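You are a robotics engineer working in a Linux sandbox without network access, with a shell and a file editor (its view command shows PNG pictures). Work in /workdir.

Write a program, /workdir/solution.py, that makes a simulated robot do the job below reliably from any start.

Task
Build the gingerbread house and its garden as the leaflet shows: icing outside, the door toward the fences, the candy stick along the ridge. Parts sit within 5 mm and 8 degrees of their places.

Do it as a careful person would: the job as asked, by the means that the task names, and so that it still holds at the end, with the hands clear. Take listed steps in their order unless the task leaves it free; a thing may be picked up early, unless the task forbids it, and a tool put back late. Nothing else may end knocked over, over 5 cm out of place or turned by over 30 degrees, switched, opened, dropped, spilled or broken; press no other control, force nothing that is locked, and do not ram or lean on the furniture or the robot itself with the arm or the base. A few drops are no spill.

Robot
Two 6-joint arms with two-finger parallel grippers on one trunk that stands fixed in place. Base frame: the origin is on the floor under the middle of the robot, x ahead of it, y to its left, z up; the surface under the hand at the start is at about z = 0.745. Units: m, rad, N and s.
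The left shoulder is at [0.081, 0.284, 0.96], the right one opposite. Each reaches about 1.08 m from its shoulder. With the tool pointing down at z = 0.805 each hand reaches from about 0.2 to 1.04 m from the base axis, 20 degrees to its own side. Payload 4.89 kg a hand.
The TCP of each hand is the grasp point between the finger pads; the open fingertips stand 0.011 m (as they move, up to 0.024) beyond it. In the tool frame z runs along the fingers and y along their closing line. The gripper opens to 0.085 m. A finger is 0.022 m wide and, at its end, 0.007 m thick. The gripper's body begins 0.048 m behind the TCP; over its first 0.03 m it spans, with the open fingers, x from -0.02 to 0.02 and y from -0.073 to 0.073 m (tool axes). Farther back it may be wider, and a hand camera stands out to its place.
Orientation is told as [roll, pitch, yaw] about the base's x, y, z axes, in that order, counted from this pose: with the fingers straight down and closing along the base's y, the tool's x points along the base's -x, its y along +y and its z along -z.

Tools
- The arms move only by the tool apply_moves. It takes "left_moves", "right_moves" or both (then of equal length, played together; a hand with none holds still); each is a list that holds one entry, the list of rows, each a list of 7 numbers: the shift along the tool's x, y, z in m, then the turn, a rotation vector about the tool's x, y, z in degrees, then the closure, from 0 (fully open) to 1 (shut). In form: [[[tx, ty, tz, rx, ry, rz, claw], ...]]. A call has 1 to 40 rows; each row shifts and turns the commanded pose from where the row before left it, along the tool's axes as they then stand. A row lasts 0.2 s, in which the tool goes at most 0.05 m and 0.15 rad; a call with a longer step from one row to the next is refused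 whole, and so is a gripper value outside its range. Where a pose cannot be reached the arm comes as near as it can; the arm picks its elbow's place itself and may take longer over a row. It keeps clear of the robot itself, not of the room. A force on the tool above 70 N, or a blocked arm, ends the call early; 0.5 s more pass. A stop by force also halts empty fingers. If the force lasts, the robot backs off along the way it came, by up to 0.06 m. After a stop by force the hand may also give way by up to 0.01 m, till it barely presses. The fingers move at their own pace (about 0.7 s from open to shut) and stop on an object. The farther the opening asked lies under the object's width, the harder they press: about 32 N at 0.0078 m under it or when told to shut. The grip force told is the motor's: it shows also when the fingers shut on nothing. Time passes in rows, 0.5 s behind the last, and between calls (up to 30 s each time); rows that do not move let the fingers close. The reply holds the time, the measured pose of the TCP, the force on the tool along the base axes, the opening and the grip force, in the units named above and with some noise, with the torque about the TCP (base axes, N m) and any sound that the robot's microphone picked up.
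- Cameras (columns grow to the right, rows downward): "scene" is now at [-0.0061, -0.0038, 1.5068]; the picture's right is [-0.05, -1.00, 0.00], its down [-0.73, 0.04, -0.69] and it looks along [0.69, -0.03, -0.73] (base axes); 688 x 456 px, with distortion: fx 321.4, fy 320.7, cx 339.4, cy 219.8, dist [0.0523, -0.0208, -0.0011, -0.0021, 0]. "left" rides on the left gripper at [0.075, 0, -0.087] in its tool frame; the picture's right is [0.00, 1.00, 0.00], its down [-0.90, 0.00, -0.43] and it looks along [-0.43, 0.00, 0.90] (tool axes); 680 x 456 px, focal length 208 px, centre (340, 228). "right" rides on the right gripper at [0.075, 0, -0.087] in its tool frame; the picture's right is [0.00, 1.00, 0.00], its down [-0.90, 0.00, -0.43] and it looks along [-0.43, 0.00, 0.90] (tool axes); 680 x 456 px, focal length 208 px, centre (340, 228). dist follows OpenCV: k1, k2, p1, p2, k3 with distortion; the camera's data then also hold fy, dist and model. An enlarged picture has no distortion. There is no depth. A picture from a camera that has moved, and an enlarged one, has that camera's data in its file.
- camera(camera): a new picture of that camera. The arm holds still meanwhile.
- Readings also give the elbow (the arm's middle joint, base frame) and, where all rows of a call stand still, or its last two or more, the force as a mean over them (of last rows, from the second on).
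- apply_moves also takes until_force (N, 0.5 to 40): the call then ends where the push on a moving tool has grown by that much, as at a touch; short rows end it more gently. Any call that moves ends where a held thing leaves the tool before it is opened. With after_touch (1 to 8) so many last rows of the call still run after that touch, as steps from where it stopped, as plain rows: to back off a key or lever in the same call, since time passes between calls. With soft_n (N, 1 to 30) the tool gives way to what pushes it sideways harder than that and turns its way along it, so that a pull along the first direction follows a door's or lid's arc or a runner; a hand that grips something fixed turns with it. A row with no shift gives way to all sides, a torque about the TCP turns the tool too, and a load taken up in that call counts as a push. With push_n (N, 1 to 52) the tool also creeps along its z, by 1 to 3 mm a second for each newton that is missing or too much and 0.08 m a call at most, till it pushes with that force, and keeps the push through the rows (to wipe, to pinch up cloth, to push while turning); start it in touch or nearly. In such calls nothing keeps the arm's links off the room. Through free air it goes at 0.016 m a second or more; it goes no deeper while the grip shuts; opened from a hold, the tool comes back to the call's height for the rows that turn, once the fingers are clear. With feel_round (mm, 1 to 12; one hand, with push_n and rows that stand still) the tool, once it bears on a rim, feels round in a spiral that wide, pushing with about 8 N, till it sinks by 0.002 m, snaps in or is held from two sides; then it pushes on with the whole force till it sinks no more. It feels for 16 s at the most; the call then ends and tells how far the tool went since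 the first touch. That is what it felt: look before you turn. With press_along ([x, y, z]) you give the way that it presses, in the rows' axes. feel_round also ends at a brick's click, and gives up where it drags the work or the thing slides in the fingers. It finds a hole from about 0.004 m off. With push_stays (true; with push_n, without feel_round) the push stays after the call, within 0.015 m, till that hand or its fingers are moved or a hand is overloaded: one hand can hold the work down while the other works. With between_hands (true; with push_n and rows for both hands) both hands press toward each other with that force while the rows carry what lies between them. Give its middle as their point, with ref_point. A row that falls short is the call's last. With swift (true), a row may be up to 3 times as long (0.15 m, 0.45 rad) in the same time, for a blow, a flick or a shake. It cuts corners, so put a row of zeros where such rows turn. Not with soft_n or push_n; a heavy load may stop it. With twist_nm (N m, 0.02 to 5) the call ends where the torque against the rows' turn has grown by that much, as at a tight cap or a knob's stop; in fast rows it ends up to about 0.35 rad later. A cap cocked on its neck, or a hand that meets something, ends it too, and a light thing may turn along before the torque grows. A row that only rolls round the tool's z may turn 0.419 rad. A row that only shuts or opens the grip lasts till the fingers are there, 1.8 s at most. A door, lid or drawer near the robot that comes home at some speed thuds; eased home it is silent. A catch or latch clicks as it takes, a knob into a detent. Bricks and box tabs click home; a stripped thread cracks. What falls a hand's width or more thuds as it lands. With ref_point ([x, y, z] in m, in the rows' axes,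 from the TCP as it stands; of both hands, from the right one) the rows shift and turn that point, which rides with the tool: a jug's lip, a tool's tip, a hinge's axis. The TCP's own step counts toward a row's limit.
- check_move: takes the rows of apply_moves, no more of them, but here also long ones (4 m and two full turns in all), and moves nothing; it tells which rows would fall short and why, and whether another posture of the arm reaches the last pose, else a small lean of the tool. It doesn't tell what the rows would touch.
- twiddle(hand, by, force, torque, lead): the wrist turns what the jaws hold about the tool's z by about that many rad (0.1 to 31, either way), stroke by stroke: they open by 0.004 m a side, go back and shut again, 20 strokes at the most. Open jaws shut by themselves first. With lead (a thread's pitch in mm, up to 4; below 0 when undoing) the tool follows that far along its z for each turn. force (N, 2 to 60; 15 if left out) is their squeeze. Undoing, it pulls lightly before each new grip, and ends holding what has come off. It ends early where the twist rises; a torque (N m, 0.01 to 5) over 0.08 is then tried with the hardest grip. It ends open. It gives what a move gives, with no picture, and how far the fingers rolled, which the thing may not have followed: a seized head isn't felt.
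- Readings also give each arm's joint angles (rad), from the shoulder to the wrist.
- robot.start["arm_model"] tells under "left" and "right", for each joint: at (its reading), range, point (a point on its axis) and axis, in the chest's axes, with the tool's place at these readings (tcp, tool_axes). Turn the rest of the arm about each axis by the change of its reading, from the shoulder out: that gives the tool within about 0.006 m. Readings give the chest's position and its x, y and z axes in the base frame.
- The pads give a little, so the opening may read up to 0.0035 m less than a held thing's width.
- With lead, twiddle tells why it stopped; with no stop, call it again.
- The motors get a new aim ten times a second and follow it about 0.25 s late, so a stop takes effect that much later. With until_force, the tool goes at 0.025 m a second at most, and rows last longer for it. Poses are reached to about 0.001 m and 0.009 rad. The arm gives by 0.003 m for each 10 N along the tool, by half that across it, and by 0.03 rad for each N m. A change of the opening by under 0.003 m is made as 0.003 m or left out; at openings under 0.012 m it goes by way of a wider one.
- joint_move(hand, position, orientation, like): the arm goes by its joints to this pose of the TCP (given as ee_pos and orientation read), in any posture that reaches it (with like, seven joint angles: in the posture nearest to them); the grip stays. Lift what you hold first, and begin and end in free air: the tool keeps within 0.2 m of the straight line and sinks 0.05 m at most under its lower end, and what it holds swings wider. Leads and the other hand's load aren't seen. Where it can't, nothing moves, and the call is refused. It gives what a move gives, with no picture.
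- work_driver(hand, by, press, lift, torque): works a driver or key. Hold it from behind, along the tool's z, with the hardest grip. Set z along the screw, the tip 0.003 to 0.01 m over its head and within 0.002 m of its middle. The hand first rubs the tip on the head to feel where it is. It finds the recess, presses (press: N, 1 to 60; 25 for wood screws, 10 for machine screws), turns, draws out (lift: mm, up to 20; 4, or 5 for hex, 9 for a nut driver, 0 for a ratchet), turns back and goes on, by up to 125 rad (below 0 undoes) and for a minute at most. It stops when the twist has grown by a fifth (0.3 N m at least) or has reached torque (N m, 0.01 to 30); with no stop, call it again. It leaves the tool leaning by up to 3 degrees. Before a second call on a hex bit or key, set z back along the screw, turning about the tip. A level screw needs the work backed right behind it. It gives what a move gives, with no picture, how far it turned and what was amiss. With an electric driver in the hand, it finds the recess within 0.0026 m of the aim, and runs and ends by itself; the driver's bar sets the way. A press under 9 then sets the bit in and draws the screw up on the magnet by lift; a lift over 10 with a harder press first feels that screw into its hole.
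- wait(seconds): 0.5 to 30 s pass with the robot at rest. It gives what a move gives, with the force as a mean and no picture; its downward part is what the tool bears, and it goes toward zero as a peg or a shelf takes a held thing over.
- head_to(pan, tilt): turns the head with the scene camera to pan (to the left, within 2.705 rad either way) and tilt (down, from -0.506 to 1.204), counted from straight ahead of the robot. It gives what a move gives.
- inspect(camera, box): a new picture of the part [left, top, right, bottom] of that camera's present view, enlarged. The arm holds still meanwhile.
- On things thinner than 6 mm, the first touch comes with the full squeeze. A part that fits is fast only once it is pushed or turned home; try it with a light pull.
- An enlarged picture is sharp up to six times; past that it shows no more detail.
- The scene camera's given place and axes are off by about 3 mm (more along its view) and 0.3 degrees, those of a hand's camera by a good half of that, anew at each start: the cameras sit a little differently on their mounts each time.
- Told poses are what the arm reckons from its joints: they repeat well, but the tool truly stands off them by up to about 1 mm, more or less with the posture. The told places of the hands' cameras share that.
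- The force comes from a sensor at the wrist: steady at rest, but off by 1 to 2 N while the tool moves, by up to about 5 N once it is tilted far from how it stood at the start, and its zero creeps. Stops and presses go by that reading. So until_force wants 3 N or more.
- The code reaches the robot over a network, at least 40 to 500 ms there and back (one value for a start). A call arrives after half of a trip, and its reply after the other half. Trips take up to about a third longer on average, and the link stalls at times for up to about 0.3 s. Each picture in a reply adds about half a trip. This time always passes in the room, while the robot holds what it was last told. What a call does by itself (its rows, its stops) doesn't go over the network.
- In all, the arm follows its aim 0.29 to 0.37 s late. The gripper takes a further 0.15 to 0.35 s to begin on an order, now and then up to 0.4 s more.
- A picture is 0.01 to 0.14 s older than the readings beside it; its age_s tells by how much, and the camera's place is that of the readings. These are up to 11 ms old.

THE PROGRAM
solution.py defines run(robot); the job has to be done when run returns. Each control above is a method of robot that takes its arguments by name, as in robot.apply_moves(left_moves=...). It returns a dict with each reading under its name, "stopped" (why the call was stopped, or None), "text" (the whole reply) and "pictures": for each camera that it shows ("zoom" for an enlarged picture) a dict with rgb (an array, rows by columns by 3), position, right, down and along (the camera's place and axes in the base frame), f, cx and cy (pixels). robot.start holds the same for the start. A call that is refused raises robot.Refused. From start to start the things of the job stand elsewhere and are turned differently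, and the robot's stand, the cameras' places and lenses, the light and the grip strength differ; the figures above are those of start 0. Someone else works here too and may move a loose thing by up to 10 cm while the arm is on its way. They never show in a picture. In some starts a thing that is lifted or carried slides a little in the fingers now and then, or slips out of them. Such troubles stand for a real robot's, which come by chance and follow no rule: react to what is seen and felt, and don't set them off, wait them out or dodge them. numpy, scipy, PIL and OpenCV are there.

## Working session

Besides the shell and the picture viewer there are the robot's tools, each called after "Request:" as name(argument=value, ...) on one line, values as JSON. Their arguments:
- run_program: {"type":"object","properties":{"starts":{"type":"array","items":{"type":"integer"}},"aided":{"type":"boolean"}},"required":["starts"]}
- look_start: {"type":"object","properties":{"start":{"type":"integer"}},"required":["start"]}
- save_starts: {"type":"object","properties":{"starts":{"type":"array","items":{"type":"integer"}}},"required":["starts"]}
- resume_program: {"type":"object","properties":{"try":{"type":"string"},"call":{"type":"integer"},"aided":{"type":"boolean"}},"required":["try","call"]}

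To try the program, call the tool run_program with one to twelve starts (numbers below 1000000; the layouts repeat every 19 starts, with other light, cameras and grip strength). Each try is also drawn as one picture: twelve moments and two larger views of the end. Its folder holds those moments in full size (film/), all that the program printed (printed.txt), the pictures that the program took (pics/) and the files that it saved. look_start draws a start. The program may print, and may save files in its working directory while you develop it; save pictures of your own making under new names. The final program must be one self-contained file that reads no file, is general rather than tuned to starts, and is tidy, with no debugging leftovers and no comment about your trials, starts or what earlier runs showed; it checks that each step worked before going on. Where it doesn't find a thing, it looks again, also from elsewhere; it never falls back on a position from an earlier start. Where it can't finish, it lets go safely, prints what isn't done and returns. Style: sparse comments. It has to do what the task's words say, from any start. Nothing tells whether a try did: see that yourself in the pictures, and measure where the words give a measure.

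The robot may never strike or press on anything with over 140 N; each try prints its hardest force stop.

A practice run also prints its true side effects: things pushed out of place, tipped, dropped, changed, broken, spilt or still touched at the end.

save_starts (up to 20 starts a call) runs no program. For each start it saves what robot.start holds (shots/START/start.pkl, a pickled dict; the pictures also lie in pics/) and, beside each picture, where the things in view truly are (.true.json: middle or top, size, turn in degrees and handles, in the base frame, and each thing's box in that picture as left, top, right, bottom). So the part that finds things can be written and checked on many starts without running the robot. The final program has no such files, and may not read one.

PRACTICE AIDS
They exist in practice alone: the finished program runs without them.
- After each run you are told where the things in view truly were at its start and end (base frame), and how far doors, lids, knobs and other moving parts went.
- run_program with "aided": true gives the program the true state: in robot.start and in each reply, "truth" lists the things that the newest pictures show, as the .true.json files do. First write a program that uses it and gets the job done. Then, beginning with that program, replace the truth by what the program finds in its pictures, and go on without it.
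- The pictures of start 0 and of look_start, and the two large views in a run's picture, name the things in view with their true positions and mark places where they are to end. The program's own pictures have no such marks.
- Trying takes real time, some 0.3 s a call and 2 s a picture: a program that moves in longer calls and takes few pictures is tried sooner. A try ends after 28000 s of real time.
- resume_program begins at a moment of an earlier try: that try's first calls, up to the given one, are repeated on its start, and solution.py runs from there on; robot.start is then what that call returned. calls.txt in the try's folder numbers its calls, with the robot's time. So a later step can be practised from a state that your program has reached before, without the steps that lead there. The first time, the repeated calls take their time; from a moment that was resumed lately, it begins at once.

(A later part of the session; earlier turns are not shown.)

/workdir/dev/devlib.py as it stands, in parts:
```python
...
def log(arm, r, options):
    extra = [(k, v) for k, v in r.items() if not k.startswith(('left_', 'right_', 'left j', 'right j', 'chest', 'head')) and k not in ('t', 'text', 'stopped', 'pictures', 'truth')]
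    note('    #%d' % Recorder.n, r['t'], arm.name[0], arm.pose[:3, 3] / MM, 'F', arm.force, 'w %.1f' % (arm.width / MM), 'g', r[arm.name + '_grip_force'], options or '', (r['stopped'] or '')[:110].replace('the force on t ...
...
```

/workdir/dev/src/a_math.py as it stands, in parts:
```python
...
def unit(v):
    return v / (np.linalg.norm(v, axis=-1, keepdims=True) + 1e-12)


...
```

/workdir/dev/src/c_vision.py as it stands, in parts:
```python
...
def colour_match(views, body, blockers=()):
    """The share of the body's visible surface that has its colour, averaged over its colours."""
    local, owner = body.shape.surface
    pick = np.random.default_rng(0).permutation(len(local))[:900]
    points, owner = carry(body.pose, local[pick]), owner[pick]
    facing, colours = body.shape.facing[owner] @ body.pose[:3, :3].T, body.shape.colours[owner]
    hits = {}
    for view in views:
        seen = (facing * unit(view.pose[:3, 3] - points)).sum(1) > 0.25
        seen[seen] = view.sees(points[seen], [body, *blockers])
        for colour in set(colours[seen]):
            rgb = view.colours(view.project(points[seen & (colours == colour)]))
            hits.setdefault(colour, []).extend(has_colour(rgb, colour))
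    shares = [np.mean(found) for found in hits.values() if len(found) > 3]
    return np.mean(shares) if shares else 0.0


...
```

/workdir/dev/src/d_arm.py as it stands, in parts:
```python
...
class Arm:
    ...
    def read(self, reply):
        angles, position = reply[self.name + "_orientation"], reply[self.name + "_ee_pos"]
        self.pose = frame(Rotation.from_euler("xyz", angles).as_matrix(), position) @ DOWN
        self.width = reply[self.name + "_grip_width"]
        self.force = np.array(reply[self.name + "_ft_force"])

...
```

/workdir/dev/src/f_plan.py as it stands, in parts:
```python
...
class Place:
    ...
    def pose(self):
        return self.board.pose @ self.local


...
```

```bash
cd /workdir/dev; cat src/e_world.py
```

```text
# ---------------------------------------------------------------- what stands where

CELL = 4 * MM
GRID = np.stack(np.meshgrid(np.arange(0.3, 1.15, CELL), np.arange(-0.8, 0.7, CELL)), -1)
COUNTS = {kind: sum(kind == other for other, _ in SLOTS["base"]) for kind, _ in SLOTS["base"]}
SPOT_OF = {"lollipop": ("red", 90, 700), "roof": ("green", 70, 600), "candy": ("white", 40, 2500)}


def plan_view(views, z):
    points = np.dstack([GRID, np.full(GRID.shape[:2], z)])
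    rgb = np.zeros(points.shape, np.float32)
    for view in views:
        uv = view.project(points)
        rgb[view.shows(uv)] = view.colours(uv)[view.shows(uv)]
    return rgb


def matches(layer, patches, yaws, count):
    """The best places of a pattern of rectangles (x0, x1, y0, y1, weight) in a plan view."""
    half = int(max(np.hypot(max(-x0, x1), max(-y0, y1)) for x0, x1, y0, y1, _ in patches) * MM / CELL)
    padded = np.pad(layer.astype(np.float32), half)
    cells = np.stack(np.meshgrid(*[np.arange(-half, half + 1) * CELL / MM] * 2), -1)
    scores = []
    for yaw in yaws:
        x, y = np.moveaxis(cells @ turn(Z, yaw * DEG)[:2, :2], -1, 0)
        pattern = np.zeros(x.shape, np.float32)
        for x0, x1, y0, y1, weight in patches:
            pattern[(x > x0) & (x < x1) & (y > y0) & (y < y1)] = weight
        scores.append(cv2.matchTemplate(padded, pattern / pattern[pattern > 0].sum(), cv2.TM_CCORR))
    best, which, found = np.max(scores, 0), np.argmax(scores, 0), []
    for _ in range(count):
        k = np.unravel_index(best.argmax(), best.shape)
        found.append(shift(*GRID[k], FLOOR) @ turn(Z, yaws[which[k]] * DEG))
        best[np.linalg.norm(GRID - GRID[k], axis=2) < 0.2] = -np.inf
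    return found


def around(centre, radius, low, high):
    return np.array([(centre[0] + x, centre[1] + y, z) for x in (-radius, radius) for y in (-radius, radius)
                     for z in (low, high)])


def level(T):
    return shift(*T[:2, 3], FLOOR) @ turn(Z, yaw_of(T))


def likenesses(kind, pose):
    """The poses in which a part looks the same as at this one."""
    yaws = {"lollipop": range(0, 360, 15), "gable": (0,), "side": (0,)}.get(kind, (0, 180))
    return [pose @ at(0, 0, 0, yaw) for yaw in yaws]


class Part(Body):
    """Its board is the one that it stands in; its goal is the leaflet's place that it fills."""

    def __init__(self, kind, pose, board=None):
        super().__init__(SHAPES[kind], pose)
        self.kind, self.board, self.goal = kind, board, None
        self.mark, self.match, self.studied = None, 0.0, False

    def expect(self, mm, deg):
        """Sets the error of the pose about the part's middle; round parts have none about their axis."""
        self.error = slack(mm, deg) * {"lollipop": (1, 1, 1, 1, 1, 0), "candy": (1, 1, 1, 1, 0, 1)}.get(self.kind, 1)
        self.pivot = shift(0, 0, HEAD_AT) if self.kind == "lollipop" else shift(self.shape.middle)
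        return self

    def expect_slot(self):
        if self.kind in ("roof", "candy"):
            return self.expect((0.7, 3, 0.7), 0.8)
        self.expect((0.5, 0.35, 0.2), (1.2, 0.3, 0.5) if self.kind in OUTLINES else (2, 2, 1))
        self.pivot = np.eye(4)
        return self

    def fit(self, views, blockers):
        locate(views, self, blockers)
        self.match = colour_match(views, self, blockers)
        return self.score + self.match

    @property
    def seen(self):
        return bool(self.score > 0.45 and self.match > 0.25 and self.score + self.match > 1.0)

    def sits_at(self, pose):
        if self.kind in ("lollipop", "candy"):
            axis = 2 if self.kind == "lollipop" else 1
            angle = np.arccos(min(abs(pose[:3, axis] @ self.pose[:3, axis]), 1))
        else:
            angle = min(gap(self.pose, T)[1] for T in likenesses(self.kind, pose))
        return np.linalg.norm(carry(pose, self.shape.middle) - self.middle) < 3.3 * MM and angle < 6 * DEG

    def read_icing(self, views, blockers):
        """Turns a wall's pose so that its icing is on the -y face, and tells the door from the window."""
        width, height = {"gable": (26, 80), "side": (34, 50)}[self.kind]
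        x, z = np.mgrid[-width:width, 14:height].reshape(2, -1)
        faces = {}
        for y in (-4, 4):
            points = carry(self.pose, np.c_[x, np.full(len(x), y), z] * MM)
            facing = [view for view in views if y * unit(view.pose[:3, 3] - self.middle) @ self.pose[:3, 1] > 1]
            rgb = np.vstack([np.zeros((0, 3))] + [
                view.colours(view.project(points))[view.sees(points, [self, *blockers])] for view in facing])
            if len(rgb) > 0.35 * len(x):
                faces[y] = np.mean(rgb[:, 2] > 1.6 * np.median(rgb[:, 2]) + 8), rgb
                note('icing', self.kind, y, len(rgb), round(faces[y][0], 3), has_colour(rgb, "red").sum(), has_colour(rgb, "green").sum())  # DEV
        if faces:
            y = max(faces, key=lambda y: faces[y][0])
            share, rgb = faces[y]
            if (y > 0) == (share > 0.04):
                self.pose = self.pose @ at(0, 0, 0, 180)
            if self.kind == "side":
                self.mark = "windows"
            elif share > 0.04:
                red, green = (has_colour(rgb, colour).sum() for colour in ("red", "green"))
                self.mark = "door" if red > green + 3 else "window" if green > red + 3 else None


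class World:
    def __init__(self):
        self.boards, self.leaflet, self.parts = {}, None, []

    def others(self, part=None):
        return [body for body in (*self.parts, *self.boards.values()) if body is not part]

    def missing(self, kind):
        return COUNTS[kind] - sum(part.kind == kind for part in self.parts)

    def open_goals(self):
        """What is left of the first step that is not done."""
        left = ([goal for goal in step if all(part.goal is not goal for part in self.parts)] for step in STEPS)
        return next((goals for goals in left if goals), [])

    def move_board(self, board, before):
        for part in self.parts:
            if part.board is board:
                part.pose = board.pose @ inv(before) @ part.pose

    def track(self, views, board, mm):
        """Refits a board near its known place; tells whether it is there."""
        before, board.error = board.pose, slack((mm, mm, 0), (0, 0, mm * 0.3))
        locate(views, board, self.others(board))
        note('  board', fmt(inv(before) @ board.pose)[[0, 1, 5]], round(board.score, 2), board.count)  # DEV
        if board.score < 0.68:
            board.pose = before
            return False
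        self.move_board(board, before)
        return True

    def find_boards(self, views, names):
        rgb = plan_view(views, FLOOR + 0.004)
        bright = rgb[..., 1] > 0.75 * np.percentile(rgb[..., 1], 98.5)
        white, blue = has_colour(rgb, "white"), has_colour(rgb, "blue") & ~bright
        for name in names:
            if name == "base":
                pattern = [(-145, 145, -120, 120, -1.5), (-127, 127, -102, 102, 1)]
                places = matches(white & bright, pattern, np.arange(0, 180, 3), 2)
            else:
                pattern = [(-145, 145, -150, 150, -1.5), (-127, 127, -132, 132, 1)]
                places = matches(blue, pattern + [(*rail, -1) for rail in RAILS[name]], np.arange(0, 360, 3), 3)
            fits = [Body(SHAPES[name], T @ at(0, 0, 0, yaw), slack((6, 6, 3 * (not self.parts)), (0, 0, 1.5)))
                    for T in places for yaw in (0, 180)]
            board = self.boards.get(name)
            standing = [(part.shape, inv(board.pose) @ part.pose) for part in self.parts if board and part.board is board]
            if not self.parts and name != "base":
                standing = [(SHAPES[kind], place) for kind, place in SLOTS[name] if kind in OUTLINES]
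            for fit in fits:
                locate(views[1:], fit, [Body(shape, fit.pose @ place) for shape, place in standing])
            best = max(fits, key=lambda fit: fit.score * min(fit.count / 200, 1))
            note('board', name, fmt(best.pose), np.array([f.score for f in fits]))  # DEV
            if best.score < 0.55:
                raise Trouble(f"the {name} was not found")
            board = self.boards.setdefault(name, best)
            before, board.pose = board.pose, best.pose
            self.move_board(board, before)
        place, = matches(white, [(-240, 240, -25, 50, -1), (-215, 215, 0, 50, 1)], np.arange(-135, -44, 3), 1)
        self.leaflet = locate(views[:1], Body(SHAPES["leaflet"], place, slack((10, 8, 0), (0, 0, 2))))
        note('leaflet', fmt(self.leaflet.pose), self.leaflet.score)  # DEV

    def spots(self, views, kind):
        """Blobs of the kind's colour that no known part accounts for."""
        colour, least, most = SPOT_OF.get(kind, ("brown", 250, 12000))
        found = []
        for view in views:
            mask = has_colour(view.rgb, colour).astype(np.uint8)
            covered = np.zeros_like(mask)
            for body in self.parts + view.hands + [self.boards["base"]] * (colour == "white"):
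                tris = carry(body.pose, body.shape.tris)
                tris = tris[(carry(inv(view.pose), tris)[..., 2] > 0.01).all(1)]
                for triangle in view.project(tris).round().astype(np.int32):
                    cv2.fillConvexPoly(covered, triangle, 1)
            per_mm = view.f * MM / np.linalg.norm(view.at_height(view.centre, TABLE) - view.pose[:3, 3])
            brush = np.ones((int(2.5 * per_mm) | 1,) * 2, np.uint8)
            mask = cv2.morphologyEx(mask & ~cv2.dilate(covered, np.ones((5, 5))), cv2.MORPH_OPEN, brush)
            _, labels = cv2.connectedComponents(cv2.dilate(mask, brush, iterations=2 + int(per_mm < 1.2)))
            for label in range(1, labels.max() + 1):
                pixels = np.argwhere((labels == label) & (mask > 0))[:, ::-1]
                if least < len(pixels) / per_mm ** 2 < most:
                    found.append((len(pixels) / per_mm ** 2, view, pixels.mean(0)))
        return [(view, uv) for _, view, uv in sorted(found, key=lambda spot: -spot[0])]

    def ground(self, point):
        """The height of the table, or of the board's floor, under a point."""
        for name, board in self.boards.items():
            if (abs(carry(inv(board.pose), point)[:2]) < board.shape.half[:2]).all():
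                return FLOOR + BOARD_TOP * (name == "base")
        return TABLE

    def lying(self, kind, view, uv):
        """Guesses at a loose part whose blob shows at uv."""
        pose, height, yaws = {
            "lollipop": (turn(Y, 94 * DEG) @ shift(0, 0, -HEAD_AT), HEAD_RADIUS, range(0, 360, 20)),
            "roof": (at(0, 0, -16), 16 * MM, range(0, 180, 10)),
            "candy": (np.eye(4), 6 * MM, range(0, 180, 12)),
        }.get(kind, (turn(X, -np.pi / 2) @ shift(-SHAPES[kind].middle), THICK / 2, range(0, 360, 12)))
        point = view.at_height(uv, self.ground(view.at_height(uv, FLOOR + height)) + height)
        if not (0.35 < point[0] < 1.0 and abs(point[1]) < 0.75) or hidden(view.pose[:3, 3], point[None], self.parts)[0]:
            return []
        mm, deg = {"lollipop": (2.5, 7), "roof": ((2, 2, 1.5), (2, 2, 4)),
                   "candy": ((3, 14, 2), (3, 0, 5))}.get(kind, ((5, 2, 5), (5, 5, 5)))
        return [Part(kind, shift(point) @ turn(Z, yaw * DEG) @ pose).expect(mm, deg) for yaw in yaws]

    def forget_gone(self, views, held):
        for part in [part for part in self.parts if part not in held]:
            trial = Part(part.kind, part.pose).expect(1, 1)
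            trial.fit(views, self.others(part))
            note('still', part.kind, round(trial.score, 2), round(trial.match, 2), trial.count)  # DEV
            if trial.count > 25 and (trial.score + trial.match < 0.6 if part.goal else not trial.seen):
                self.parts.remove(part)

    def find_parts(self, views):
        """Adds the parts that the views show and that are not known yet: in slots, then loose ones."""
        for name in ("rack", "tray", "base"):
            board = self.boards[name]
            guesses = [Part(kind, board.pose @ place, board).expect_slot() for kind, place in SLOTS[name]
                       if all(gap(part.pose, board.pose @ place)[0] > 0.01 for part in self.parts)]
            for part in sorted(guesses, key=lambda part: part.middle[0]):
                if self.missing(part.kind) > 0:
                    part.fit(views, self.others())
                    note('slot', name, part.kind, round(part.score, 2), round(part.match, 2), part.count)  # DEV
                    self.parts += [part] * part.seen
        for kind in ("roof", "candy", "lollipop", *OUTLINES):
            for view, uv in self.spots(views, kind)[:12] if self.missing(kind) > 0 else ():
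                guesses = self.lying(kind, view, uv)
                if guesses and self.missing(kind) > 0:
                    best = max(guesses, key=lambda part: part.fit([view], self.others()))
                    best.expect(1.5, 3).fit(views, self.others())
                    note('loose', kind, best.middle / MM, best.pose[:3, 2], round(best.score, 2), round(best.match, 2), best.count)  # DEV
                    self.parts += [best] * best.seen
        self.sort_out(views)

    def sort_out(self, views):
        """Reads the walls' icing, and notes which of the leaflet's places are filled."""
        for part in self.parts:
            if part.kind in ("gable", "side") and not part.mark:
                part.read_icing(views, self.others(part))
        for part in self.parts:
            part.goal = next((goal for step in STEPS for goal in step if goal[:2] == (part.kind, part.mark)
                              and part.sits_at(self.boards["base"].pose @ goal[2])), None)
```

```bash
cd /workdir/dev; cat src/f_plan.py
```

```text
# ---------------------------------------------------------------- grasps and ways

class Grasp:
    """A pinch at a contact in the part's frame (z up, y the closing line); the pads end a depth under it.

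    The sizes are the part's width, then the openings to come with, to hold with and to let go with.
    """

    def __init__(self, contact, sizes, tilt, flip, depth=None, cost=0.0, firm=True):
        self.width, self.approach, self.squeeze, self.release = np.array(sizes) * MM
        self.contact, self.cost, self.firm = contact[:3, 3], cost, firm
        aside, beyond = 0.0, 10.0
        if depth is not None:
            lean = abs(tilt) * DEG
            aside = (11 - depth / np.sqrt(2)) * min(abs(tilt) / 45, 1)
            beyond = (depth - (11 - aside) * np.sin(lean)) / np.cos(lean)
        tip = at(-np.sign(tilt) * aside, 0, fingertip(self.width) / MM - beyond)
        self.tool = contact @ turn(Y, tilt * DEG) @ tip @ DOWN @ turn(Z, flip * DEG)


def grasps(part):
    kind, flips = part.kind, (0, 180)
    if kind in OUTLINES:
        height = {"gable": 78, "side": 43, "tree": 56, "man": 55, "fence": 29}[kind]
        return [Grasp(at(x, 0, height), (7, 24, 0, release), tilt, flip, cost=abs(x) / 10 + abs(tilt) / 15 + extra)
                for x in {"side": (0, -12, 12), "fence": (0, -10, 10)}.get(kind, (0,))
                for tilt in (0, -15, 15, -30, 30, -42, 42) for flip in flips
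                for release, extra in ((16, 0), (11, 1))]
    if kind == "roof":
        return [Grasp(at(0, 0, 14, yaw), (15.3, 28, 11, 23), tilt, flip, 5.3, abs(tilt) / 10 + extra)
                for yaw, tilts, extra in ((90, (0,), 0), (0, (0, -15, 15, -30, 30, -45, 45), 1))
                for tilt in tilts for flip in flips]
    if kind == "candy":
        return [Grasp(at(0, y, 0, 90), (12, 24, 6, 20), tilt, flip, 3 + abs(tilt) / 15, abs(y) / 5 + abs(tilt) / 10)
                for y in (0, -10, 10) for tilt in (0, -15, 15, -30, 30) for flip in flips]
    head = at(0, 0, 46)
    if part.pose[2, 2] > 0.85:
        return [Grasp(head @ at(0, 0, 0, yaw), (21, 34, 15, 30), tilt, flip, 8, tilt / 20)
                for yaw in range(0, 360, 30) for tilt in (0, 20, 40) for flip in flips]
    # On a lying lollipop, x runs along the stick toward its end.
    head = head @ turn(Z, np.arctan2(part.pose[2, 1], part.pose[2, 0])) @ turn(Y, np.pi / 2)
    firm = [Grasp(head, (21, approach, 15, 30), tilt, flip, depth, (34 - approach) / 6 + (8 - depth) / 2)
            for tilt in (-35, -45, -55) for flip in flips for approach in (34, 28) for depth in (8, 6.5)]
    light = [Grasp(head @ turn(X, roll * DEG), (21, approach, 15, 28), tilt, flip, depth,
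                   abs(roll) / 15 + (7 - depth) / 3 + (34 - approach) / 6, False)
             for roll, depth in ((0, 7), (0, 4.5), (9, 4), (-9, 4), (16, 2.5), (-16, 2.5))
             for tilt in ((0, -20, 20) if depth > 4 else (0,)) for flip in flips for approach in (34, 27)]
    stick = [Grasp(head @ at(x, 0) @ turn(X, roll * DEG), (5, 13, 2, 12), 0, flip, 3.5, 3 + abs(roll) / 15, False)
             for x in (25, 33, 41) for roll in (0, 20, -20) for flip in flips]
    ends = [Grasp(head @ at(17, y, 0, 90), (58, 65, 53, 64), 0, flip, depth,
                  4 + abs(y) / 6 + (5 - depth) / 3, False)
            for y in (0, -6, 6) for depth in (5, 2.5) for flip in flips]
    return firm + light + stick + ends


def squared(kind, hold, contact):
    """A part's pose in the tool once the pads have closed on it."""
    axis = hold[:3, 2 if kind in ("lollipop", "roof") else 1]
    flat = np.sign(axis[1]) * Y if abs(axis[1]) > 0.7 else unit(axis * (1, 0, 1))
    point = carry(hold, contact)
    return shift(point * (1, 0, 1)) @ turn(swing(axis, flat)) @ shift(-point) @ hold


def raised(T, height):
    return shift(0, 0, height) @ T


def lowest(T, opening, hold=None, load=None):
    corners = gripper_shape(opening).corners
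    if load:
        corners = np.vstack([corners, carry(hold, load.shape.corners)])
    return carry(T, corners)[:, 2].min()


def rise_over(part, grasp):
    """How far over its grasp the hand is clear of the part."""
    return max(part.corners[:, 2].max() + 0.012 - lowest(part.pose @ grasp.tool, grasp.approach), 0.02)


class Room:
    """What the arms have to keep clear of while one part is handled."""

    def __init__(self, world, part=None):
        self.parts = [other for other in world.parts if other is not part]
        self.points = np.vstack([np.zeros((0, 3))] + [carry(p.pose, p.shape.surface[0]) for p in self.parts])
        self.boxes = [(board.pose @ place, half) for board in world.boards.values() for place, half in board.shape.boxes]
        self.leaflet = [(world.leaflet.pose @ place, half + 0.012) for place, half in world.leaflet.shape.boxes]
        self.top = self.points[:, 2].max(initial=FLOOR + 0.105)

    def clearance(self, arm, T, opening, hold=None, load=None):
        """The gap between the hand at T and the things, up to 15 mm."""
        hand = gripper_shape(opening)
        boxes = hand.boxes + ([(hold @ shift(load.shape.middle), load.shape.half)] if load else [])
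        corners = carry(T, hand.corners)
        if load:
            corners = np.vstack([corners, carry(T @ hold, load.shape.surface[0][::10])])
        low, high = corners.min(0) - 0.015, corners.max(0) + 0.015
        near = self.points[((self.points > low) & (self.points < high)).all(1)]
        balls = arm.balls(T)
        gaps = [0.015, box_gap(carry(inv(T), near), boxes), box_gap(corners, self.leaflet),
                box_gap(balls[:, :3], self.leaflet) - 0.05, balls[:, 2].min() - 0.05 - TABLE - 0.015]
        if balls[:, 2].min() < self.top + 0.065 and len(self.points):
            gaps.append(np.linalg.norm(self.points[::5, None] - balls[-16:, :3], axis=2).min() - 0.055)
        if low[2] < FLOOR + 0.014:
            skin = carry(T, hand.surface[0])
            skin = skin[skin[:, 2] < FLOOR + 0.03]
            gaps += [box_gap(skin, self.boxes), skin[:, 2].min(initial=1) - TABLE]
        return min(gaps)

    def aloft(self, arm, q, *carried):
        """The posture, raised till the hand and its load are over everything."""
        lack = self.top + 0.022 - lowest(arm.pose_of(q), *carried)
        return arm.drawn_in(q + np.r_[0, 0, max(lack, 0), 0, 0, 0])

    def column(self, arm, T, *carried):
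        q = arm.posture(T)
        rise = self.aloft(arm, q, *carried)[2] - q[2]
        return [arm.drawn_in(q + np.r_[0, 0, h, 0, 0, 0], 0) for h in np.linspace(0, rise, int(rise / 0.02) + 2)]

    def free(self, arm, poses, *carried):
        return all(arm.spare(T) > -0.004 and self.clearance(arm, T, *carried) > 0.5 * MM for T in poses)

    def route(self, arm, start, end, *carried):
        """Rows from one pose to another: up, across over everything, and down. None if there is no way."""
        up, down = self.column(arm, start, *carried), self.column(arm, end, *carried)[::-1]
        if self.free(arm, arm.sweep(down), *carried):
            for inward in (0, 0.08, 0.2):
                across = [self.aloft(arm, up[-1] + (down[0] - up[-1]) * t - np.r_[inward * np.sin(np.pi * t), [0] * 5],
                                     *carried) for t in np.linspace(0, 1, 7)]
                if self.free(arm, arm.sweep(across), *carried):
                    return arm.sweep(up + across + down) + [end]
        return None


class Place:
    """A pose for a part on a board: in a slot of some depth, or laid down."""

    def __init__(self, board, local, depth):
        self.board, self.local, self.depth = board, local, depth
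        self.hover = depth + 0.006 if depth else 0.014

    @property
    def pose(self):
        return self.board.pose @ self.local


def slot_places(kind, board, locals_, alike=likenesses):
    return [Place(board, T, BOARD_TOP - T[2, 3] if kind not in ("roof", "candy") else 0.0)
            for local in locals_ for T in alike(kind, local)]


def rests(world, part):
    """Places on the rack and the tray where a part can wait to be taken anew."""
    if part.kind == "lollipop":
        roll = np.arctan2(part.pose[2, 1], part.pose[2, 0])
        lying = [turn(Y, tilt * DEG) @ turn(Z, np.pi - roll) @ shift(0, 0, -HEAD_AT) for tilt in (96, 106)]
        spots = [("rack", x, y) for x in (-70, 0, 70) for y in (-62.5, 2.5, 67.5)]
        spots += [("tray", x, y) for x in (-60, 20) for y in (-20, 50)]
        return [Place(world.boards[name], at(x, y, 10.5, yaw) @ at(-4, 0) @ T, 0.0)
                for name, x, y in spots for yaw in (55, 90, 125, 235, 270, 305) for T in lying]
    slots = {"tray": [("roof", at(x, 45)) for x in (-77, 28)] + SLOTS["tray"], "rack": SLOTS["rack"]}
    return [place for name in slots for place in slot_places(
        part.kind, world.boards[name], [T for kind, T in slots[name] if kind == part.kind],
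        lambda kind, T: likenesses("fence", T))]


class Plan:
    def __init__(self, arm, part, grasp, place, cost):
        self.arm, self.part, self.grasp, self.place, self.cost = arm, part, grasp, place, cost


def strain(arm, T, rise):
    """The cost of a pose for its lean and for want of reach; infinite where it cannot be taken."""
    spare = min(arm.spare(T), arm.spare(raised(T, rise)))
    return np.inf if spare < 0 else (np.arccos(min(-T[2, 2], 1)) / (35 * DEG)) ** 2 + max(1 - spare / 0.02, 0) * 2


def crowding(gap_size):
    return np.inf if gap_size < 0.9 * MM else 3 * max(1 - gap_size / (5 * MM), 0) ** 2


def takes(world, arms, part, firm):
    """The arms and grasps with which a part can be taken, and their costs."""
    room, found = Room(world, part), []
    for grasp in grasps(part):
        T = part.pose @ grasp.tool
        for arm in arms if grasp.firm or not firm else ():
            cost = grasp.cost + strain(arm, T, rise_over(part, grasp))
            if cost < np.inf:
                found.append((arm, grasp, cost + crowding(room.clearance(arm, T, grasp.approach))))
    return sorted((take for take in found if take[2] < np.inf), key=lambda take: take[2])


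def best_plan(world, eye, part, options, places):
    """The cheapest of the ways to take a part together with one of the places, with free routes."""
    room, plans = Room(world, part), []
    drafts = [Plan(arm, part, grasp, place, cost + strain(arm, place.pose @ grasp.tool, place.hover))
              for arm, grasp, cost in options for place in places]
    for plan in sorted(drafts, key=lambda plan: plan.cost):
        if plan.cost == np.inf or len(plans) >= 8 and plan.cost > sorted(p.cost for p in plans)[3]:
            break
        T = plan.place.pose @ plan.grasp.tool
        plan.cost += crowding(room.clearance(plan.arm, T, plan.grasp.release))
        if plan.cost < np.inf:
            if part.kind == "lollipop" and plan.place.depth:
                foot = carry(plan.place.pose, np.array([[0, 0, 0.02]]))
                plan.cost += 2 * hidden(eye, foot, [Body(gripper_shape(0.02), raised(T, plan.place.hover))])[0]
            plans.append(plan)
    for plan in sorted(plans, key=lambda plan: plan.cost)[:12]:
        arm, grasp = plan.arm, plan.grasp
        pick, put = part.pose @ grasp.tool, plan.place.pose @ grasp.tool
        loaded = grasp.width, inv(grasp.tool), part
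        if (room.route(arm, pick, raised(put, plan.place.hover), *loaded) and room.route(arm, arm.home, put, grasp.release)
                and (arm.load is part or room.route(arm, arm.home, pick, grasp.approach))):
            return plan
    return None


def detour(world, eye, part, options, arms, places):
    """A plan that sets a part down where it can be taken well for one of the places."""
    before, ranked = part.pose, []
    for rest in rests(world, part):
        part.pose = rest.pose
        T = rest.pose @ grasps(part)[0].tool
        ease = min(strain(arm, T @ turn(Z, flip), 0.03) for arm in arms for flip in (0, np.pi))
        ranked.append((ease + 3 * np.linalg.norm(rest.pose[:3, 3] - before[:3, 3]), rest))
    plans = []
    for ease, rest in sorted(ranked, key=lambda entry: entry[0]):
        part.pose = before
        first = len(plans) < 4 and best_plan(world, eye, part, options, [rest])
        part.pose = rest.pose
        second = first and best_plan(world, eye, part, takes(world, arms, part, True), places)
        if second:
            first.cost += second.cost
            plans.append(first)
    part.pose = before
    return min(plans, key=lambda plan: plan.cost, default=None)
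```

```bash
cd /workdir/dev; cat src/g_build.py devlib.py replay.py mk.sh
```

```text
# ---------------------------------------------------------------- the work

PECKS = [(0, 0), (0, 0), (1, 0), (-1, 0), (0, 0.8), (0, -0.8), (1.8, 0.4), (-1.8, -0.4), (1, -0.9), (-1, 0.9),
         (1, 1), (-1, -1), (2.6, 0), (-2.6, 0), (0, 1.7), (0, -1.7)]


class Builder:
    def __init__(self, robot):
        self.robot, self.world, self.calibrated = robot, World(), False
        self.arms = [Arm(robot, "left"), Arm(robot, "right")]
        self.cameras = {arm: Camera(robot, arm.name, robot.start["pictures"][arm.name], self.arms) for arm in self.arms}
        for arm in self.arms:
            arm.opening = 0.024
            arm.follow(arm.sweep([arm.posture(arm.pose), arm.posture(arm.home)]))
        robot.head_to(pan=0.0, tilt=0.85)
        self.scene = Camera(robot, "scene", robot.camera(camera="scene")["pictures"]["scene"], self.arms)

    @property
    def base(self):
        return self.world.boards["base"]

    def travel(self, arm, T, stop_over=False, **options):
        """Takes a hand to a pose, or to high over it."""
        if T is not arm.home:
            self.park([other for other in self.arms if other is not arm])
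        room = Room(self.world, arm.load)
        carried = round(max(arm.width if arm.load else 0, arm.opening), 3), arm.hold, arm.load
        if stop_over:
            T = arm.pose_of(room.aloft(arm, arm.posture(T), *carried))
        poses = room.route(arm, arm.pose, T, *carried)
        if poses is None:
            raise Trouble("there is no free way for the arm")
        if arm.follow(poses, **options):
            raise Trouble("the arm was stopped on its way")

    def park(self, arms):
        for arm in arms:
            if gap(arm.pose, arm.home)[0] > 0.02:
                self.travel(arm, arm.home)

    def look_over(self, arm, points, height, spin=0):
        """A view of the points from about over them, as near as the arm gets."""
        q = np.r_[points.mean(0)[:2], height + HAND, 0, np.pi / 2, spin * DEG]
        q[:2] -= 0.06 * arm.pose_of(q)[:2, 0]
        self.travel(arm, arm.pose_of(arm.drawn_in(q, 0.01)))
        return self.cameras[arm].look(points)

    def nearest_arm(self, point):
        return min(self.arms, key=lambda arm: np.linalg.norm(arm.shoulder - point) + bool(arm.load))

    def overview(self):
        whole = np.vstack([around((0.72, y), 0.3, TABLE, 1.0) for y in (-0.38, 0.32)])
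        tiles = [around((0.68, y), 0.22, TABLE, TABLE + 0.08) for y in (0.34, -0.04, -0.42)]
        return [self.scene.look(points) for points in (whole, *tiles)]

    def calibrate(self):
        """Finds the boards, and how the cameras truly sit, from views with the wrists turned."""
        if self.world.leaflet:
            self.park(self.arms)
        world, scene = World(), self.scene
        for camera in (scene, *self.cameras.values()):
            camera.pose = np.eye(4)
        views = self.overview()
        world.find_boards(views, SLOTS)
        self.world, views, boards = world, views[1:], list(world.boards.values())

        def adopt(true):
            change = level(true) @ inv(self.base.pose)
            scene.pose = inv(views[0].told) @ change @ views[0].told @ scene.pose
            for body in (*boards, *views[:3], *world.parts, world.leaflet):
                body.pose = change @ body.pose
            for board in boards:
                board.pose, board.error = level(board.pose), slack((1.5, 1.5, 0), (0, 0, 0.4))

        adopt(self.base.pose)
        scene.balance(views, self.base)
        refine(views, boards, cameras=[scene])
        world.find_parts(views)
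        for arm in self.arms:
            own = [self.look_over(arm, self.base.corners, *pose) for pose in ((0.93, -100), (1.02, 0), (0.93, 100))]
            self.cameras[arm].balance(own, self.base)
            fits = [locate([view], Body(self.base.shape, self.base.pose, slack((5, 5, 2), (0.2, 0.2, 0.6))))
                    for view in own]
            note('calib', [(fmt(f.pose), round(f.score, 2)) for f in fits])  # DEV
            if min(fit.score for fit in fits) < 0.6:
                raise Trouble("a hand's camera did not find the base")
            if arm is self.arms[0]:
                adopt(self.base.pose @ to_pose(np.mean([to_twist(inv(self.base.pose) @ fit.pose) for fit in fits], 0)))
            views += own
            refine(views, [self.base], world.others(self.base), [scene, *self.cameras.values()],
                   widths=(5, 3, 2, 1.3, 0.8))
            note('calib', fmt(self.base.pose), round(self.base.score, 2), fmt(scene.pose), fmt(self.cameras[arm].pose))  # DEV
            if self.base.score < 0.88:
                raise Trouble("the cameras do not agree on the base")
        world.parts, self.calibrated = [], True

    def survey(self):
        """Looks over the table with the arms aside."""
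        self.park(self.arms)
        world, held = self.world, [arm.load for arm in self.arms]
        views = self.overview()
        lost = [name for name, board in world.boards.items() if not world.track(views[1:], board, 2)]
        world.find_boards(views, lost)
        world.forget_gone(views[1:], held)
        world.find_parts(views[1:])
        show('survey', views[1:], world.others())  # DEV
        note('SURVEY missing', {k: world.missing(k) for k in COUNTS if world.missing(k)}, 'placed', sum(bool(p.goal) for p in world.parts))  # DEV

    def search(self, kind):
        """Looks for missing parts with the hands' cameras."""
        for y in (0.14, 0.38, -0.1, -0.36):
            for x in (0.56, 0.8):
                if self.world.missing(kind) > 0:
                    area = around((x, y), 0.17, TABLE, TABLE)
                    self.world.find_parts([self.look_over(self.nearest_arm(area.mean(0)), area, 0.97)])

    def study(self, part):
        """Measures a loose part, or reads a wall's icing, from close by."""
        world, arm = self.world, self.nearest_arm(part.middle)
        area = np.vstack([part.corners, around(part.middle, 0.045, TABLE, TABLE)])
        self.park(self.arms)
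        views = [self.scene.look(area)] + [
            self.look_over(arm, area + step * part.pose[:3, 1] * (part.board is not None), 0.89, spin)
            for step, spin in ((-0.06, -70), (0.06, 70))]
        part.expect(2.5, 6).fit(views, world.others(part))
        note('study', part.kind, part.middle / MM, part.pose[:3, 2], round(part.score, 2), round(part.match, 2), part.count, part.spread / slack(1, 1))  # DEV
        show('study_' + part.kind, views, [part], world.others())  # DEV
        if not part.seen:
            world.parts.remove(part)
            raise Trouble(f"a {part.kind} is not where it was")
        part.studied = True
        world.sort_out(views)

    def views_of(self, arm, points, both):
        """The hand's view of the points with what lies around them, and the head's."""
        centre = points.mean(0)
        views = [self.cameras[arm].look(np.vstack([points, around(centre, 0.09, TABLE, TABLE)]))]
        if both:
            views.append(self.scene.look(np.vstack([points, around(centre, 0.05, TABLE, TABLE + 0.016)])))
        return views

    def recheck(self, arm, part, both):
        """Refits a part that is about to be taken."""
        world, views = self.world, self.views_of(arm, part.corners, both)
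        if part.board and not world.track(views, part.board, 1.2):
            show('lost', views, [part.board], world.others())  # DEV
            raise Trouble("a board is not where it was")
        (part.expect_slot() if part.board else part.expect(1, 1.5)).fit(views, world.others(part))
        note('fetch', part.kind, fmt(part.pose), round(part.score, 2), round(part.match, 2), part.count)  # DEV
        show('fetch_' + part.kind, views, [part] + [part.board] * bool(part.board), world.others())  # DEV
        if not part.seen:
            world.parts.remove(part)
            raise Trouble(f"a {part.kind} is not where it was")

    def fetch(self, plan):
        arm, part, grasp = plan.arm, plan.part, plan.grasp
        arm.opening, rise = grasp.approach, rise_over(part, grasp)
        self.travel(arm, raised(part.pose @ grasp.tool, rise), stop_over=True)
        self.recheck(arm, part, False)
        self.travel(arm, raised(part.pose @ grasp.tool, rise), until_force=6)
        self.recheck(arm, part, True)
        T = part.pose @ grasp.tool
        if Room(self.world, part).clearance(arm, T, grasp.approach) < 0.3 * MM:
            raise Trouble("there is no room for the fingers")
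        arm.settle(raised(T, rise), 0.7 * MM)
        if arm.go(raised(T, 0.005), 0.004, until_force=5) or arm.go(T, 0.001, until_force=4) and arm.pose[2, 3] > T[2, 3] + 0.002:
            raise Trouble("the fingers met something")
        arm.grip(grasp.squeeze)
        if not grasp.width - 0.003 < arm.width < grasp.width + 0.002:
            arm.grip(grasp.approach)
            raise Trouble("the grip missed")
        arm.load, arm.grasp, arm.hold = part, grasp, squared(part.kind, inv(arm.pose) @ part.pose, grasp.contact)
        part.board = part.goal = None
        note('hold', fmt(inv(arm.pose) @ part.pose @ grasp.tool))  # DEV
        if arm.go(raised(arm.pose, 0.016), 0.004):
            raise Trouble("the part did not come up")

    def sight(self, arm, place, both):
        """Measures the held part and the place's board in the same pictures."""
        part, world = arm.load, self.world
        part.pose = arm.pose @ arm.hold
        views = self.views_of(arm, np.vstack([part.corners, carry(place.pose, part.shape.corners)]), both)
        if not world.track(views, place.board, 1.2):
            show('lost', views, [place.board], world.others())  # DEV
            raise Trouble("a board is not where it was")
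        give = 0.3 if part.kind in OUTLINES else 1.5
        trials = [Part(part.kind, part.pose) for _ in range(3)]
        for trial, (mm, deg) in zip(trials, ((0.5, 0.6), (1.8, 3), (5, 12))):
            trial.pivot = inv(arm.hold) @ shift(carry(arm.hold, arm.grasp.contact))
            trial.error = slack((mm, 0.25, mm), (give, deg, give))
            trial.fit(views, world.others(part))
        best = max(zip(trials, (0.06, 0.02, 0)), key=lambda entry: entry[0].score + entry[0].match / 3 + entry[1])[0]
        note('sight', part.kind, trials.index(best), *[f'\n     {fmt(inv(part.pose) @ t.pose)} {t.score:.2f} {t.match:.2f} {t.count}' for t in trials])  # DEV
        show('sight_' + part.kind, views, [best, place.board], world.others(part))  # DEV
        if not best.seen:
            raise Trouble("the part is not in the hand as it was")
        part.pose, arm.hold = best.pose, inv(arm.pose) @ best.pose

    def insert(self, arm, place):
        """Sets the held part into its slot, trying beside it where it lands on the rim."""
        for count, (x, y) in enumerate(PECKS):
            if count % 3 == 2:
                self.sight(arm, place, True)
            seat = place.pose @ at(x, y) @ inv(arm.hold)
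            arm.settle(raised(seat, place.depth + 0.003))
            note('over', (x, y), fmt(inv(place.pose) @ arm.pose @ arm.hold))  # DEV
            arm.go(raised(seat, -0.001), 0.0012, until_force=3)
            if 0.002 < arm.pose[2, 3] - seat[2, 3] < place.depth - 0.0025:
                arm.go(raised(arm.pose, seat[2, 3] - arm.pose[2, 3] - 0.001), 0.0012, until_force=8)
            note('down', fmt(inv(place.pose) @ arm.pose @ arm.hold))  # DEV
            if arm.load and arm.pose[2, 3] - seat[2, 3] < 0.004:
                return
            arm.go(raised(arm.pose, seat[2, 3] - arm.pose[2, 3] + place.depth + 0.003), 0.004)
        raise Trouble("the part did not go into its slot")

    def put(self, plan):
        arm, part, grasp, place, world = plan.arm, plan.part, plan.grasp, plan.place, self.world
        self.travel(arm, raised(place.pose @ inv(arm.hold), place.hover), stop_over=True)
        self.sight(arm, place, False)
        self.travel(arm, raised(place.pose @ inv(arm.hold), place.hover), until_force=6)
        self.sight(arm, place, True)
        T = place.pose @ inv(arm.hold)
        if arm.spare(T) < -0.003 or Room(world, part).clearance(arm, T, grasp.release) < 0.2 * MM:
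            raise Trouble("there is no room for the fingers")
        if place.depth:
            self.insert(arm, place)
        else:
            arm.settle(raised(T, 0.006), 0.7 * MM)
            arm.go(raised(T, 0.002 if part.kind == "candy" else -0.001), 0.0012, until_force=3)
            note('laid', fmt(inv(place.pose) @ arm.pose @ arm.hold))  # DEV
            if arm.pose[2, 3] > T[2, 3] + 0.004:
                raise Trouble("the part met something")
        arm.load = arm.hold = None
        part.pose, part.studied = place.pose, False
        part.board = place.board if place.depth or place.board is self.base else None
        arm.grip(grasp.release)
        arm.go(arm.pose_of(arm.drawn_in(arm.posture(raised(arm.pose, rise_over(part, grasp))))), 0.008)
        views = self.views_of(arm, part.corners, True)
        world.track(views, place.board, 1.2)
        (part.expect(0.9, 1.2) if place.depth else part.expect(2, 3)).fit(views, world.others(part))
        note('placed', part.kind, fmt(inv(place.pose) @ part.pose), round(part.score, 2), round(part.match, 2))  # DEV
        show('placed_' + part.kind, views, [part, place.board], world.others())  # DEV
        if not part.seen:
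            world.parts.remove(part)
            raise Trouble(f"a {part.kind} did not stay where it was put")
        part.studied = True
        world.sort_out(views)

    def next_plan(self, goals):
        """The best move toward one of the open places of a step."""
        world, eye, kind = self.world, self.scene.whole.pose[:3, 3], goals[0][0]
        holder = next((arm for arm in self.arms if arm.load), None)
        if holder:
            parts = [holder.load]
        else:
            self.search(kind)
            for part in [part for part in world.parts if part.kind == kind and not part.goal and not part.studied]:
                if kind in ("gable", "side") and not part.mark or kind != "roof" and not part.board:
                    self.study(part)
            marks = [goal[1] for goal in goals if goal[0] == kind]
            parts = [part for part in world.parts if part.kind == kind and not part.goal and part.mark in marks]
            parts = [part for part in parts if part.mark == marks[0]]
        direct, indirect = [], []
        for part in parts:
            places = slot_places(part.kind, self.base, [goal[2] for goal in goals if goal[:2] == (part.kind, part.mark)])
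            if holder:
                part.pose, grasp = holder.pose @ holder.hold, copy(holder.grasp)
                grasp.tool = inv(holder.hold)
                firm, options = [(holder, grasp, 0.0)] * grasp.firm, [(holder, grasp, 0.0)]
            else:
                options = takes(world, self.arms, part, False)
                firm = [option for option in options if option[1].firm]
            direct.append(best_plan(world, eye, part, firm, places))
            indirect.append((part, options, places))
        plan = min(filter(None, direct), key=lambda plan: plan.cost, default=None)
        for part, options, places in indirect:
            plan = plan or detour(world, eye, part, options, self.arms, places)
        if not plan:
            raise Trouble(f"no {kind} was found that can be moved to its place")
        note('PLAN', kind, plan.arm.name, round(plan.cost, 1), fmt(plan.grasp.tool), plan.grasp.approach, plan.grasp.release, 'to', fmt(plan.place.local), 'lean', [round(np.arccos(min(1, -(T @ plan.grasp.tool)[2, 2])) / DEG) for T in (plan.part.pose, plan.place.pose)])  # DEV
        return plan

    def check_loads(self):
        for arm in self.arms:
            if arm.load and arm.width < arm.grasp.width - 0.003:
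                note('LOST', arm.load.kind)  # DEV
                self.world.parts.remove(arm.load)
                arm.load = arm.hold = None
                arm.grip(arm.grasp.release)
            elif arm.load:
                arm.load.pose = arm.pose @ arm.hold

    def build(self):
        for _ in range(8):
            try:
                self.check_loads()
                if not self.calibrated:
                    self.calibrate()
                self.survey()
                if not self.world.open_goals():
                    return
                for _ in range(24):
                    if self.world.open_goals():
                        plan = self.next_plan(self.world.open_goals())
                        if not plan.arm.load:
                            self.fetch(plan)
                        self.put(plan)
            except (Trouble, self.robot.Refused) as trouble:
                note('TROUBLE', trouble)  # DEV
                print(f"Looking again: {trouble}.")
        print("Not done:", ", ".join(goal[0] for goal in self.world.open_goals()))


def run(robot):
    robot = Recorder(robot)  # DEV
    Builder(robot).build()


import pickle, time, os
T0 = time.time()
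def note(*a):
    with np.printoptions(precision=2, suppress=True, linewidth=250, legacy='1.25'):
        print(*a, file=open('log.txt', 'a'))
def fmt(T):
    d = to_twist(T); return np.r_[d[:3] / MM, d[3:] / DEG]
def log(arm, r, options):
    extra = [(k, v) for k, v in r.items() if not k.startswith(('left_', 'right_', 'left j', 'right j', 'chest', 'head')) and k not in ('t', 'text', 'stopped', 'pictures', 'truth')]
    note('    #%d' % Recorder.n, r['t'], arm.name[0], arm.pose[:3, 3] / MM, 'F', arm.force, 'w %.1f' % (arm.width / MM), 'g', r[arm.name + '_grip_force'], options or '', (r['stopped'] or '')[:110].replace('the force on the tool changed by as much as was asked', 'TOUCH').split('; the command')[0], [k for k, v in extra if not k.startswith('stopped in')] or '')
def show(tag, views, bodies, blockers=()):
    ims = []
    for view in views:
        im = view.rgb[:, :, ::-1].clip(0, 255).astype(np.uint8).copy()
        for b in bodies:
            _, uv, n, t = edge_samples(view, b, [*bodies, *blockers], 6)
            if not len(uv): continue
            off, w = edge_peaks(edge_strength(view, uv, n, t, 4))
            for p, o in zip(uv.round().astype(int), ((w > 0.12) & (abs(off) < 1.5)).any(1)):
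                cv2.circle(im, (int(p[0]), int(p[1])), 1, (0, 255, 0) if o else (255, 0, 255), -1)
        ims.append(cv2.resize(im, (680, 456)))
    ims += [ims[0] * 0] * (len(ims) % 2)
    cv2.imwrite('s%03d_%s.jpg' % (Recorder.n, tag), np.vstack([np.hstack(ims[k:k + 2]) for k in range(0, len(ims), 2)]))
class Recorder:
    n = 0
    def __init__(s, robot):
        s.r = robot; s.start = robot.start; s.Refused = robot.Refused; s.f = None if os.environ.get('REPLAY') else open('calls.pkl', 'wb'); s.dump('start', {}, robot.start)
    def dump(s, name, kw, reply):
        if not s.f: return
        r = dict(reply); r['pictures'] = {k: {**p, 'rgb': cv2.imencode('.jpg', p['rgb'], [1, 95, cv2.IMWRITE_JPEG_SAMPLING_FACTOR, cv2.IMWRITE_JPEG_SAMPLING_FACTOR_444])[1]} for k, p in (r.get('pictures') or {}).items()}
        pickle.dump((name, kw, r), s.f); s.f.flush()
    def __getattr__(s, name):
        def call(**kw):
            reply = getattr(s.r, name)(**kw); Recorder.n += 1; s.dump(name, kw, reply); return reply
        return call
# usage: exec this; r = Replay('runs/013_start5'); run code with it inside /tmp/rp
import pickle,os,sys,glob,time
os.environ['REPLAY']='1'; os.makedirs('/tmp/rp',exist_ok=True); os.chdir('/tmp/rp'); os.system('rm -f /tmp/rp/*')
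for f in sorted(glob.glob('/workdir/dev/src/*.py'))+['/workdir/dev/devlib.py']: exec(compile(open(f).read(),f,'exec'))
np.set_printoptions(precision=2,suppress=True,linewidth=200)
class End(Exception): pass
class Replay:
    class Refused(Exception): pass
    def __init__(s,run):
        s.L=[]; f=open(f'/workdir/runs/{run}/calls.pkl','rb')
        try:
            while 1: s.L.append(pickle.load(f))
        except EOFError: pass
        s.k=0; s.start=s.get(0)
    def get(s,k):
        r=dict(s.L[k][2]); r['pictures']={c:{**p,'rgb':cv2.imdecode(p['rgb'],1)} for c,p in r['pictures'].items()}; return r
    def __getattr__(s,name):
        def call(**kw):
            if name=='apply_moves':
                if s.k+1>=len(s.L): raise End
                if s.L[s.k+1][0]!=name:
                    return s.get(max(k for k in range(s.k+1) if s.L[k][0] in(name,'start')))
            else:
                while s.k+1<len(s.L) and s.L[s.k+1][0]!=name: s.k+=1
            s.k+=1
            if s.k>=len(s.L): raise End
            return s.get(s.k)
        return call
def sheet(ims,c,name='a',s=1):
    ims=[cv2.resize(i,None,fx=s,fy=s,interpolation=cv2.INTER_AREA) for i in ims]
    H=max(i.shape[0] for i in ims);W=max(i.shape[1] for i in ims)
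    o=np.zeros((H*((len(ims)+c-1)//c),W*c,3),np.uint8)
    for k,i in enumerate(ims): o[k//c*H:k//c*H+i.shape[0],k%c*W:k%c*W+i.shape[1]]=i
    cv2.imwrite(f'/workdir/v/{name}.png',o)
cd /workdir; cat dev/src/*.py dev/devlib.py $1 > solution.py; python3 -c "import solution"
```

View /workdir/runs/014_start5/s028_fetch_gable.jpg

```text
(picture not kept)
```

```bash
cd /workdir; grep -h -E "^fetch|TROUBLE" runs/014_start*/log.txt | head -30
```

```text
fetch gable [744.22 310.08 750.98   0.21  -0.02 -94.53] 0.91 0.12 158
TROUBLE a gable is not where it was
fetch gable [744.16 309.78 750.99   0.13  -0.05 -94.56] 0.91 0.1 160
TROUBLE a gable is not where it was
fetch gable [744.36 310.01 750.97   0.1   -0.03 -94.58] 0.88 0.06 122
TROUBLE a gable is not where it was
fetch gable [744.18 309.85 750.99   0.16  -0.06 -94.58] 0.89 0.1 159
TROUBLE a gable is not where it was
fetch gable [744.1  309.69 750.97   0.01   0.11 -94.62] 0.9 0.12 121
TROUBLE a gable is not where it was
fetch gable [744.32 309.98 750.99   0.11  -0.06 -94.56] 0.94 0.07 158
TROUBLE a gable is not where it was
fetch gable [744.15 310.15 750.99   0.13   0.   -94.52] 0.93 0.06 160
TROUBLE a gable is not where it was
fetch gable [744.37 309.94 750.99   0.08  -0.03 -94.57] 0.92 0.03 158
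TROUBLE a gable is not where it was
fetch gable [685.34 293.47 750.97   0.08   0.06 -89.92] 0.9 0.06 126
TROUBLE a gable is not where it was
fetch gable [685.16 293.45 750.97   0.08   0.03 -89.89] 0.88 0.03 127
TROUBLE a gable is not where it was
fetch gable [685.28 293.56 750.99   0.2   -0.08 -89.96] 0.9 0.03 166
TROUBLE a gable is not where it was
fetch gable [685.09 293.61 750.98   0.07   0.04 -89.95] 0.91 0.03 126
TROUBLE a gable is not where it was
fetch gable [685.01 293.8  751.     0.11  -0.03 -89.94] 0.89 0.06 164
TROUBLE a gable is not where it was
fetch gable [685.04 293.55 750.98   0.09   0.08 -89.93] 0.91 0.03 127
TROUBLE a gable is not where it was
fetch gable [685.22 293.54 750.99  -0.06   0.11 -89.99] 0.9 0.03 126
TROUBLE a gable is not where it was
```

```bash
cd /workdir; python3 -c "
import cv2,numpy as np
for s in (5,1,0):
  import glob
  f=sorted(glob.glob(f'runs/014_start{s}/s*fetch*'))[0]
  im=cv2.imread(f)[:,:,::-1].astype(float)
  for n,(x,y) in dict(top=(335,200),top2=(335,300),side_top=(150,270),rail=(165,130),table=(630,250),table2=(200,20),face=(175,240),gab=(560,300)).items():
    p=im[y-2:y+3,x-2:x+3].mean((0,1)); r,g,b=np.log(p+4); print(s,n,p.round(),round(r-g,2),round(g-b,2))
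"; cat dev/t6.py | head -50; ls shots | head -30
```

```text
5 top [213. 151. 102.] 0.34 0.38
5 top2 [217. 155. 104.] 0.33 0.39
5 side_top [199. 136.  88.] 0.37 0.42
5 rail [188. 164. 130.] 0.13 0.23
5 table [180. 136.  98.] 0.27 0.32
5 table2 [160. 124.  90.] 0.25 0.31
5 face [118.  72.  42.] 0.48 0.5
5 gab [230. 164. 111.] 0.33 0.38
1 top [221. 173. 205.] 0.24 -0.17
1 top2 [233. 195. 219.] 0.17 -0.12
1 side_top [163. 121.  95.] 0.29 0.23
1 rail [199. 174. 138.] 0.13 0.23
1 table [188. 144. 105.] 0.26 0.31
1 table2 [156. 123.  91.] 0.23 0.3
1 face [124.  76.  43.] 0.47 0.52
1 gab [127.  87.  62.] 0.36 0.32
0 top [120. 131.  83.] -0.08 0.44
0 top2 [ 86. 126.  71.] -0.36 0.54
0 side_top [ 84.  93. 103.] -0.1 -0.1
0 rail [ 94. 126. 108.] -0.29 0.15
0 table [175. 133.  98.] 0.26 0.3
0 table2 [149. 115.  86.] 0.25 0.28
0 face [193. 132.  83.] 0.37 0.45
0 gab [223. 211. 204.] 0.06 0.03
exec(open('/workdir/dev/t.py').read())
class Cam: pose=np.eye(4); cast=np.ones(3,np.float32); error=slack((3,3,5),0.3)
def note(*a): 
    if V: print(*a)
V=len(sys.argv)>1
ims=[]
for s in ([int(a) for a in sys.argv[1:]] or range(12)):
    t0=time.time()
    cam=Cam(); o=load(f'010_start{s}'); vs=[View(o[k],cam) for k in ('w','t0','t1','t2')]
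    w=World(cam); w.find_boards(vs); t1=time.time()
    M=level(w.boards['base'].pose)@inv(w.boards['base'].pose)
    for v in vs: v.pose=M@v.pose
    for b in w.boards.values(): b.pose=level(M@b.pose); b.error=slack((2,2,0),(0,0,0.5))
    refine(vs[1:],list(w.boards.values()),cameras=[cam])
    w.find_parts(vs[1:])
    print(s,[round(b.score,2) for b in w.boards.values()],{k:w.missing(k) for k in COUNTS if w.missing(k)},' '.join(f'{p.kind[0]}{p.score:.2f}/{p.match:.2f}'.replace('0.','.') for p in w.parts),round(t1-t0,1),round(time.time()-t1,1))
    ims+=[draw(v,w.parts+list(w.boards.values())) for v in vs[1::2]]
    pickle.dump(({k:b.pose for k,b in w.boards.items()},w.leaflet.pose,[(p.kind,p.pose) for p in w.parts]),open(f'/workdir/dev/world{s}.pkl','wb'))
sheet(ims[:4],2)
0
1
10
11
12
13
14
15
16
17
18
2
3
4
5
6
7
8
9
```

```bash
cd /workdir; python3 - <<'E'
import re
p='dev/src/e_world.py'; s=open(p).read()
s=s.replace("return bool(self.score > 0.45 and self.match > 0.25 and self.score + self.match > 1.0)",
"return bool(self.score > 0.72 and self.count > 40 or self.score > 0.45 and self.score + self.match > 1.05)")
open(p,'w').write(s)
p='dev/src/c_vision.py'; s=open(p).read()
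s=s.replace("""    hits = {}
    for view in views:
        seen = (facing * unit(view.pose[:3, 3] - points)).sum(1) > 0.25
""","""    telling = (colours != "brown") | (facing[:, 2] < 0.5)  # lit from above, gingerbread looks like the table
    hits = {}
    for view in views:
        seen = telling & ((facing * unit(view.pose[:3, 3] - points)).sum(1) > 0.25)
""")
open(p,'w').write(s)
E
sh dev/mk.sh
```

```text
(no output)
```

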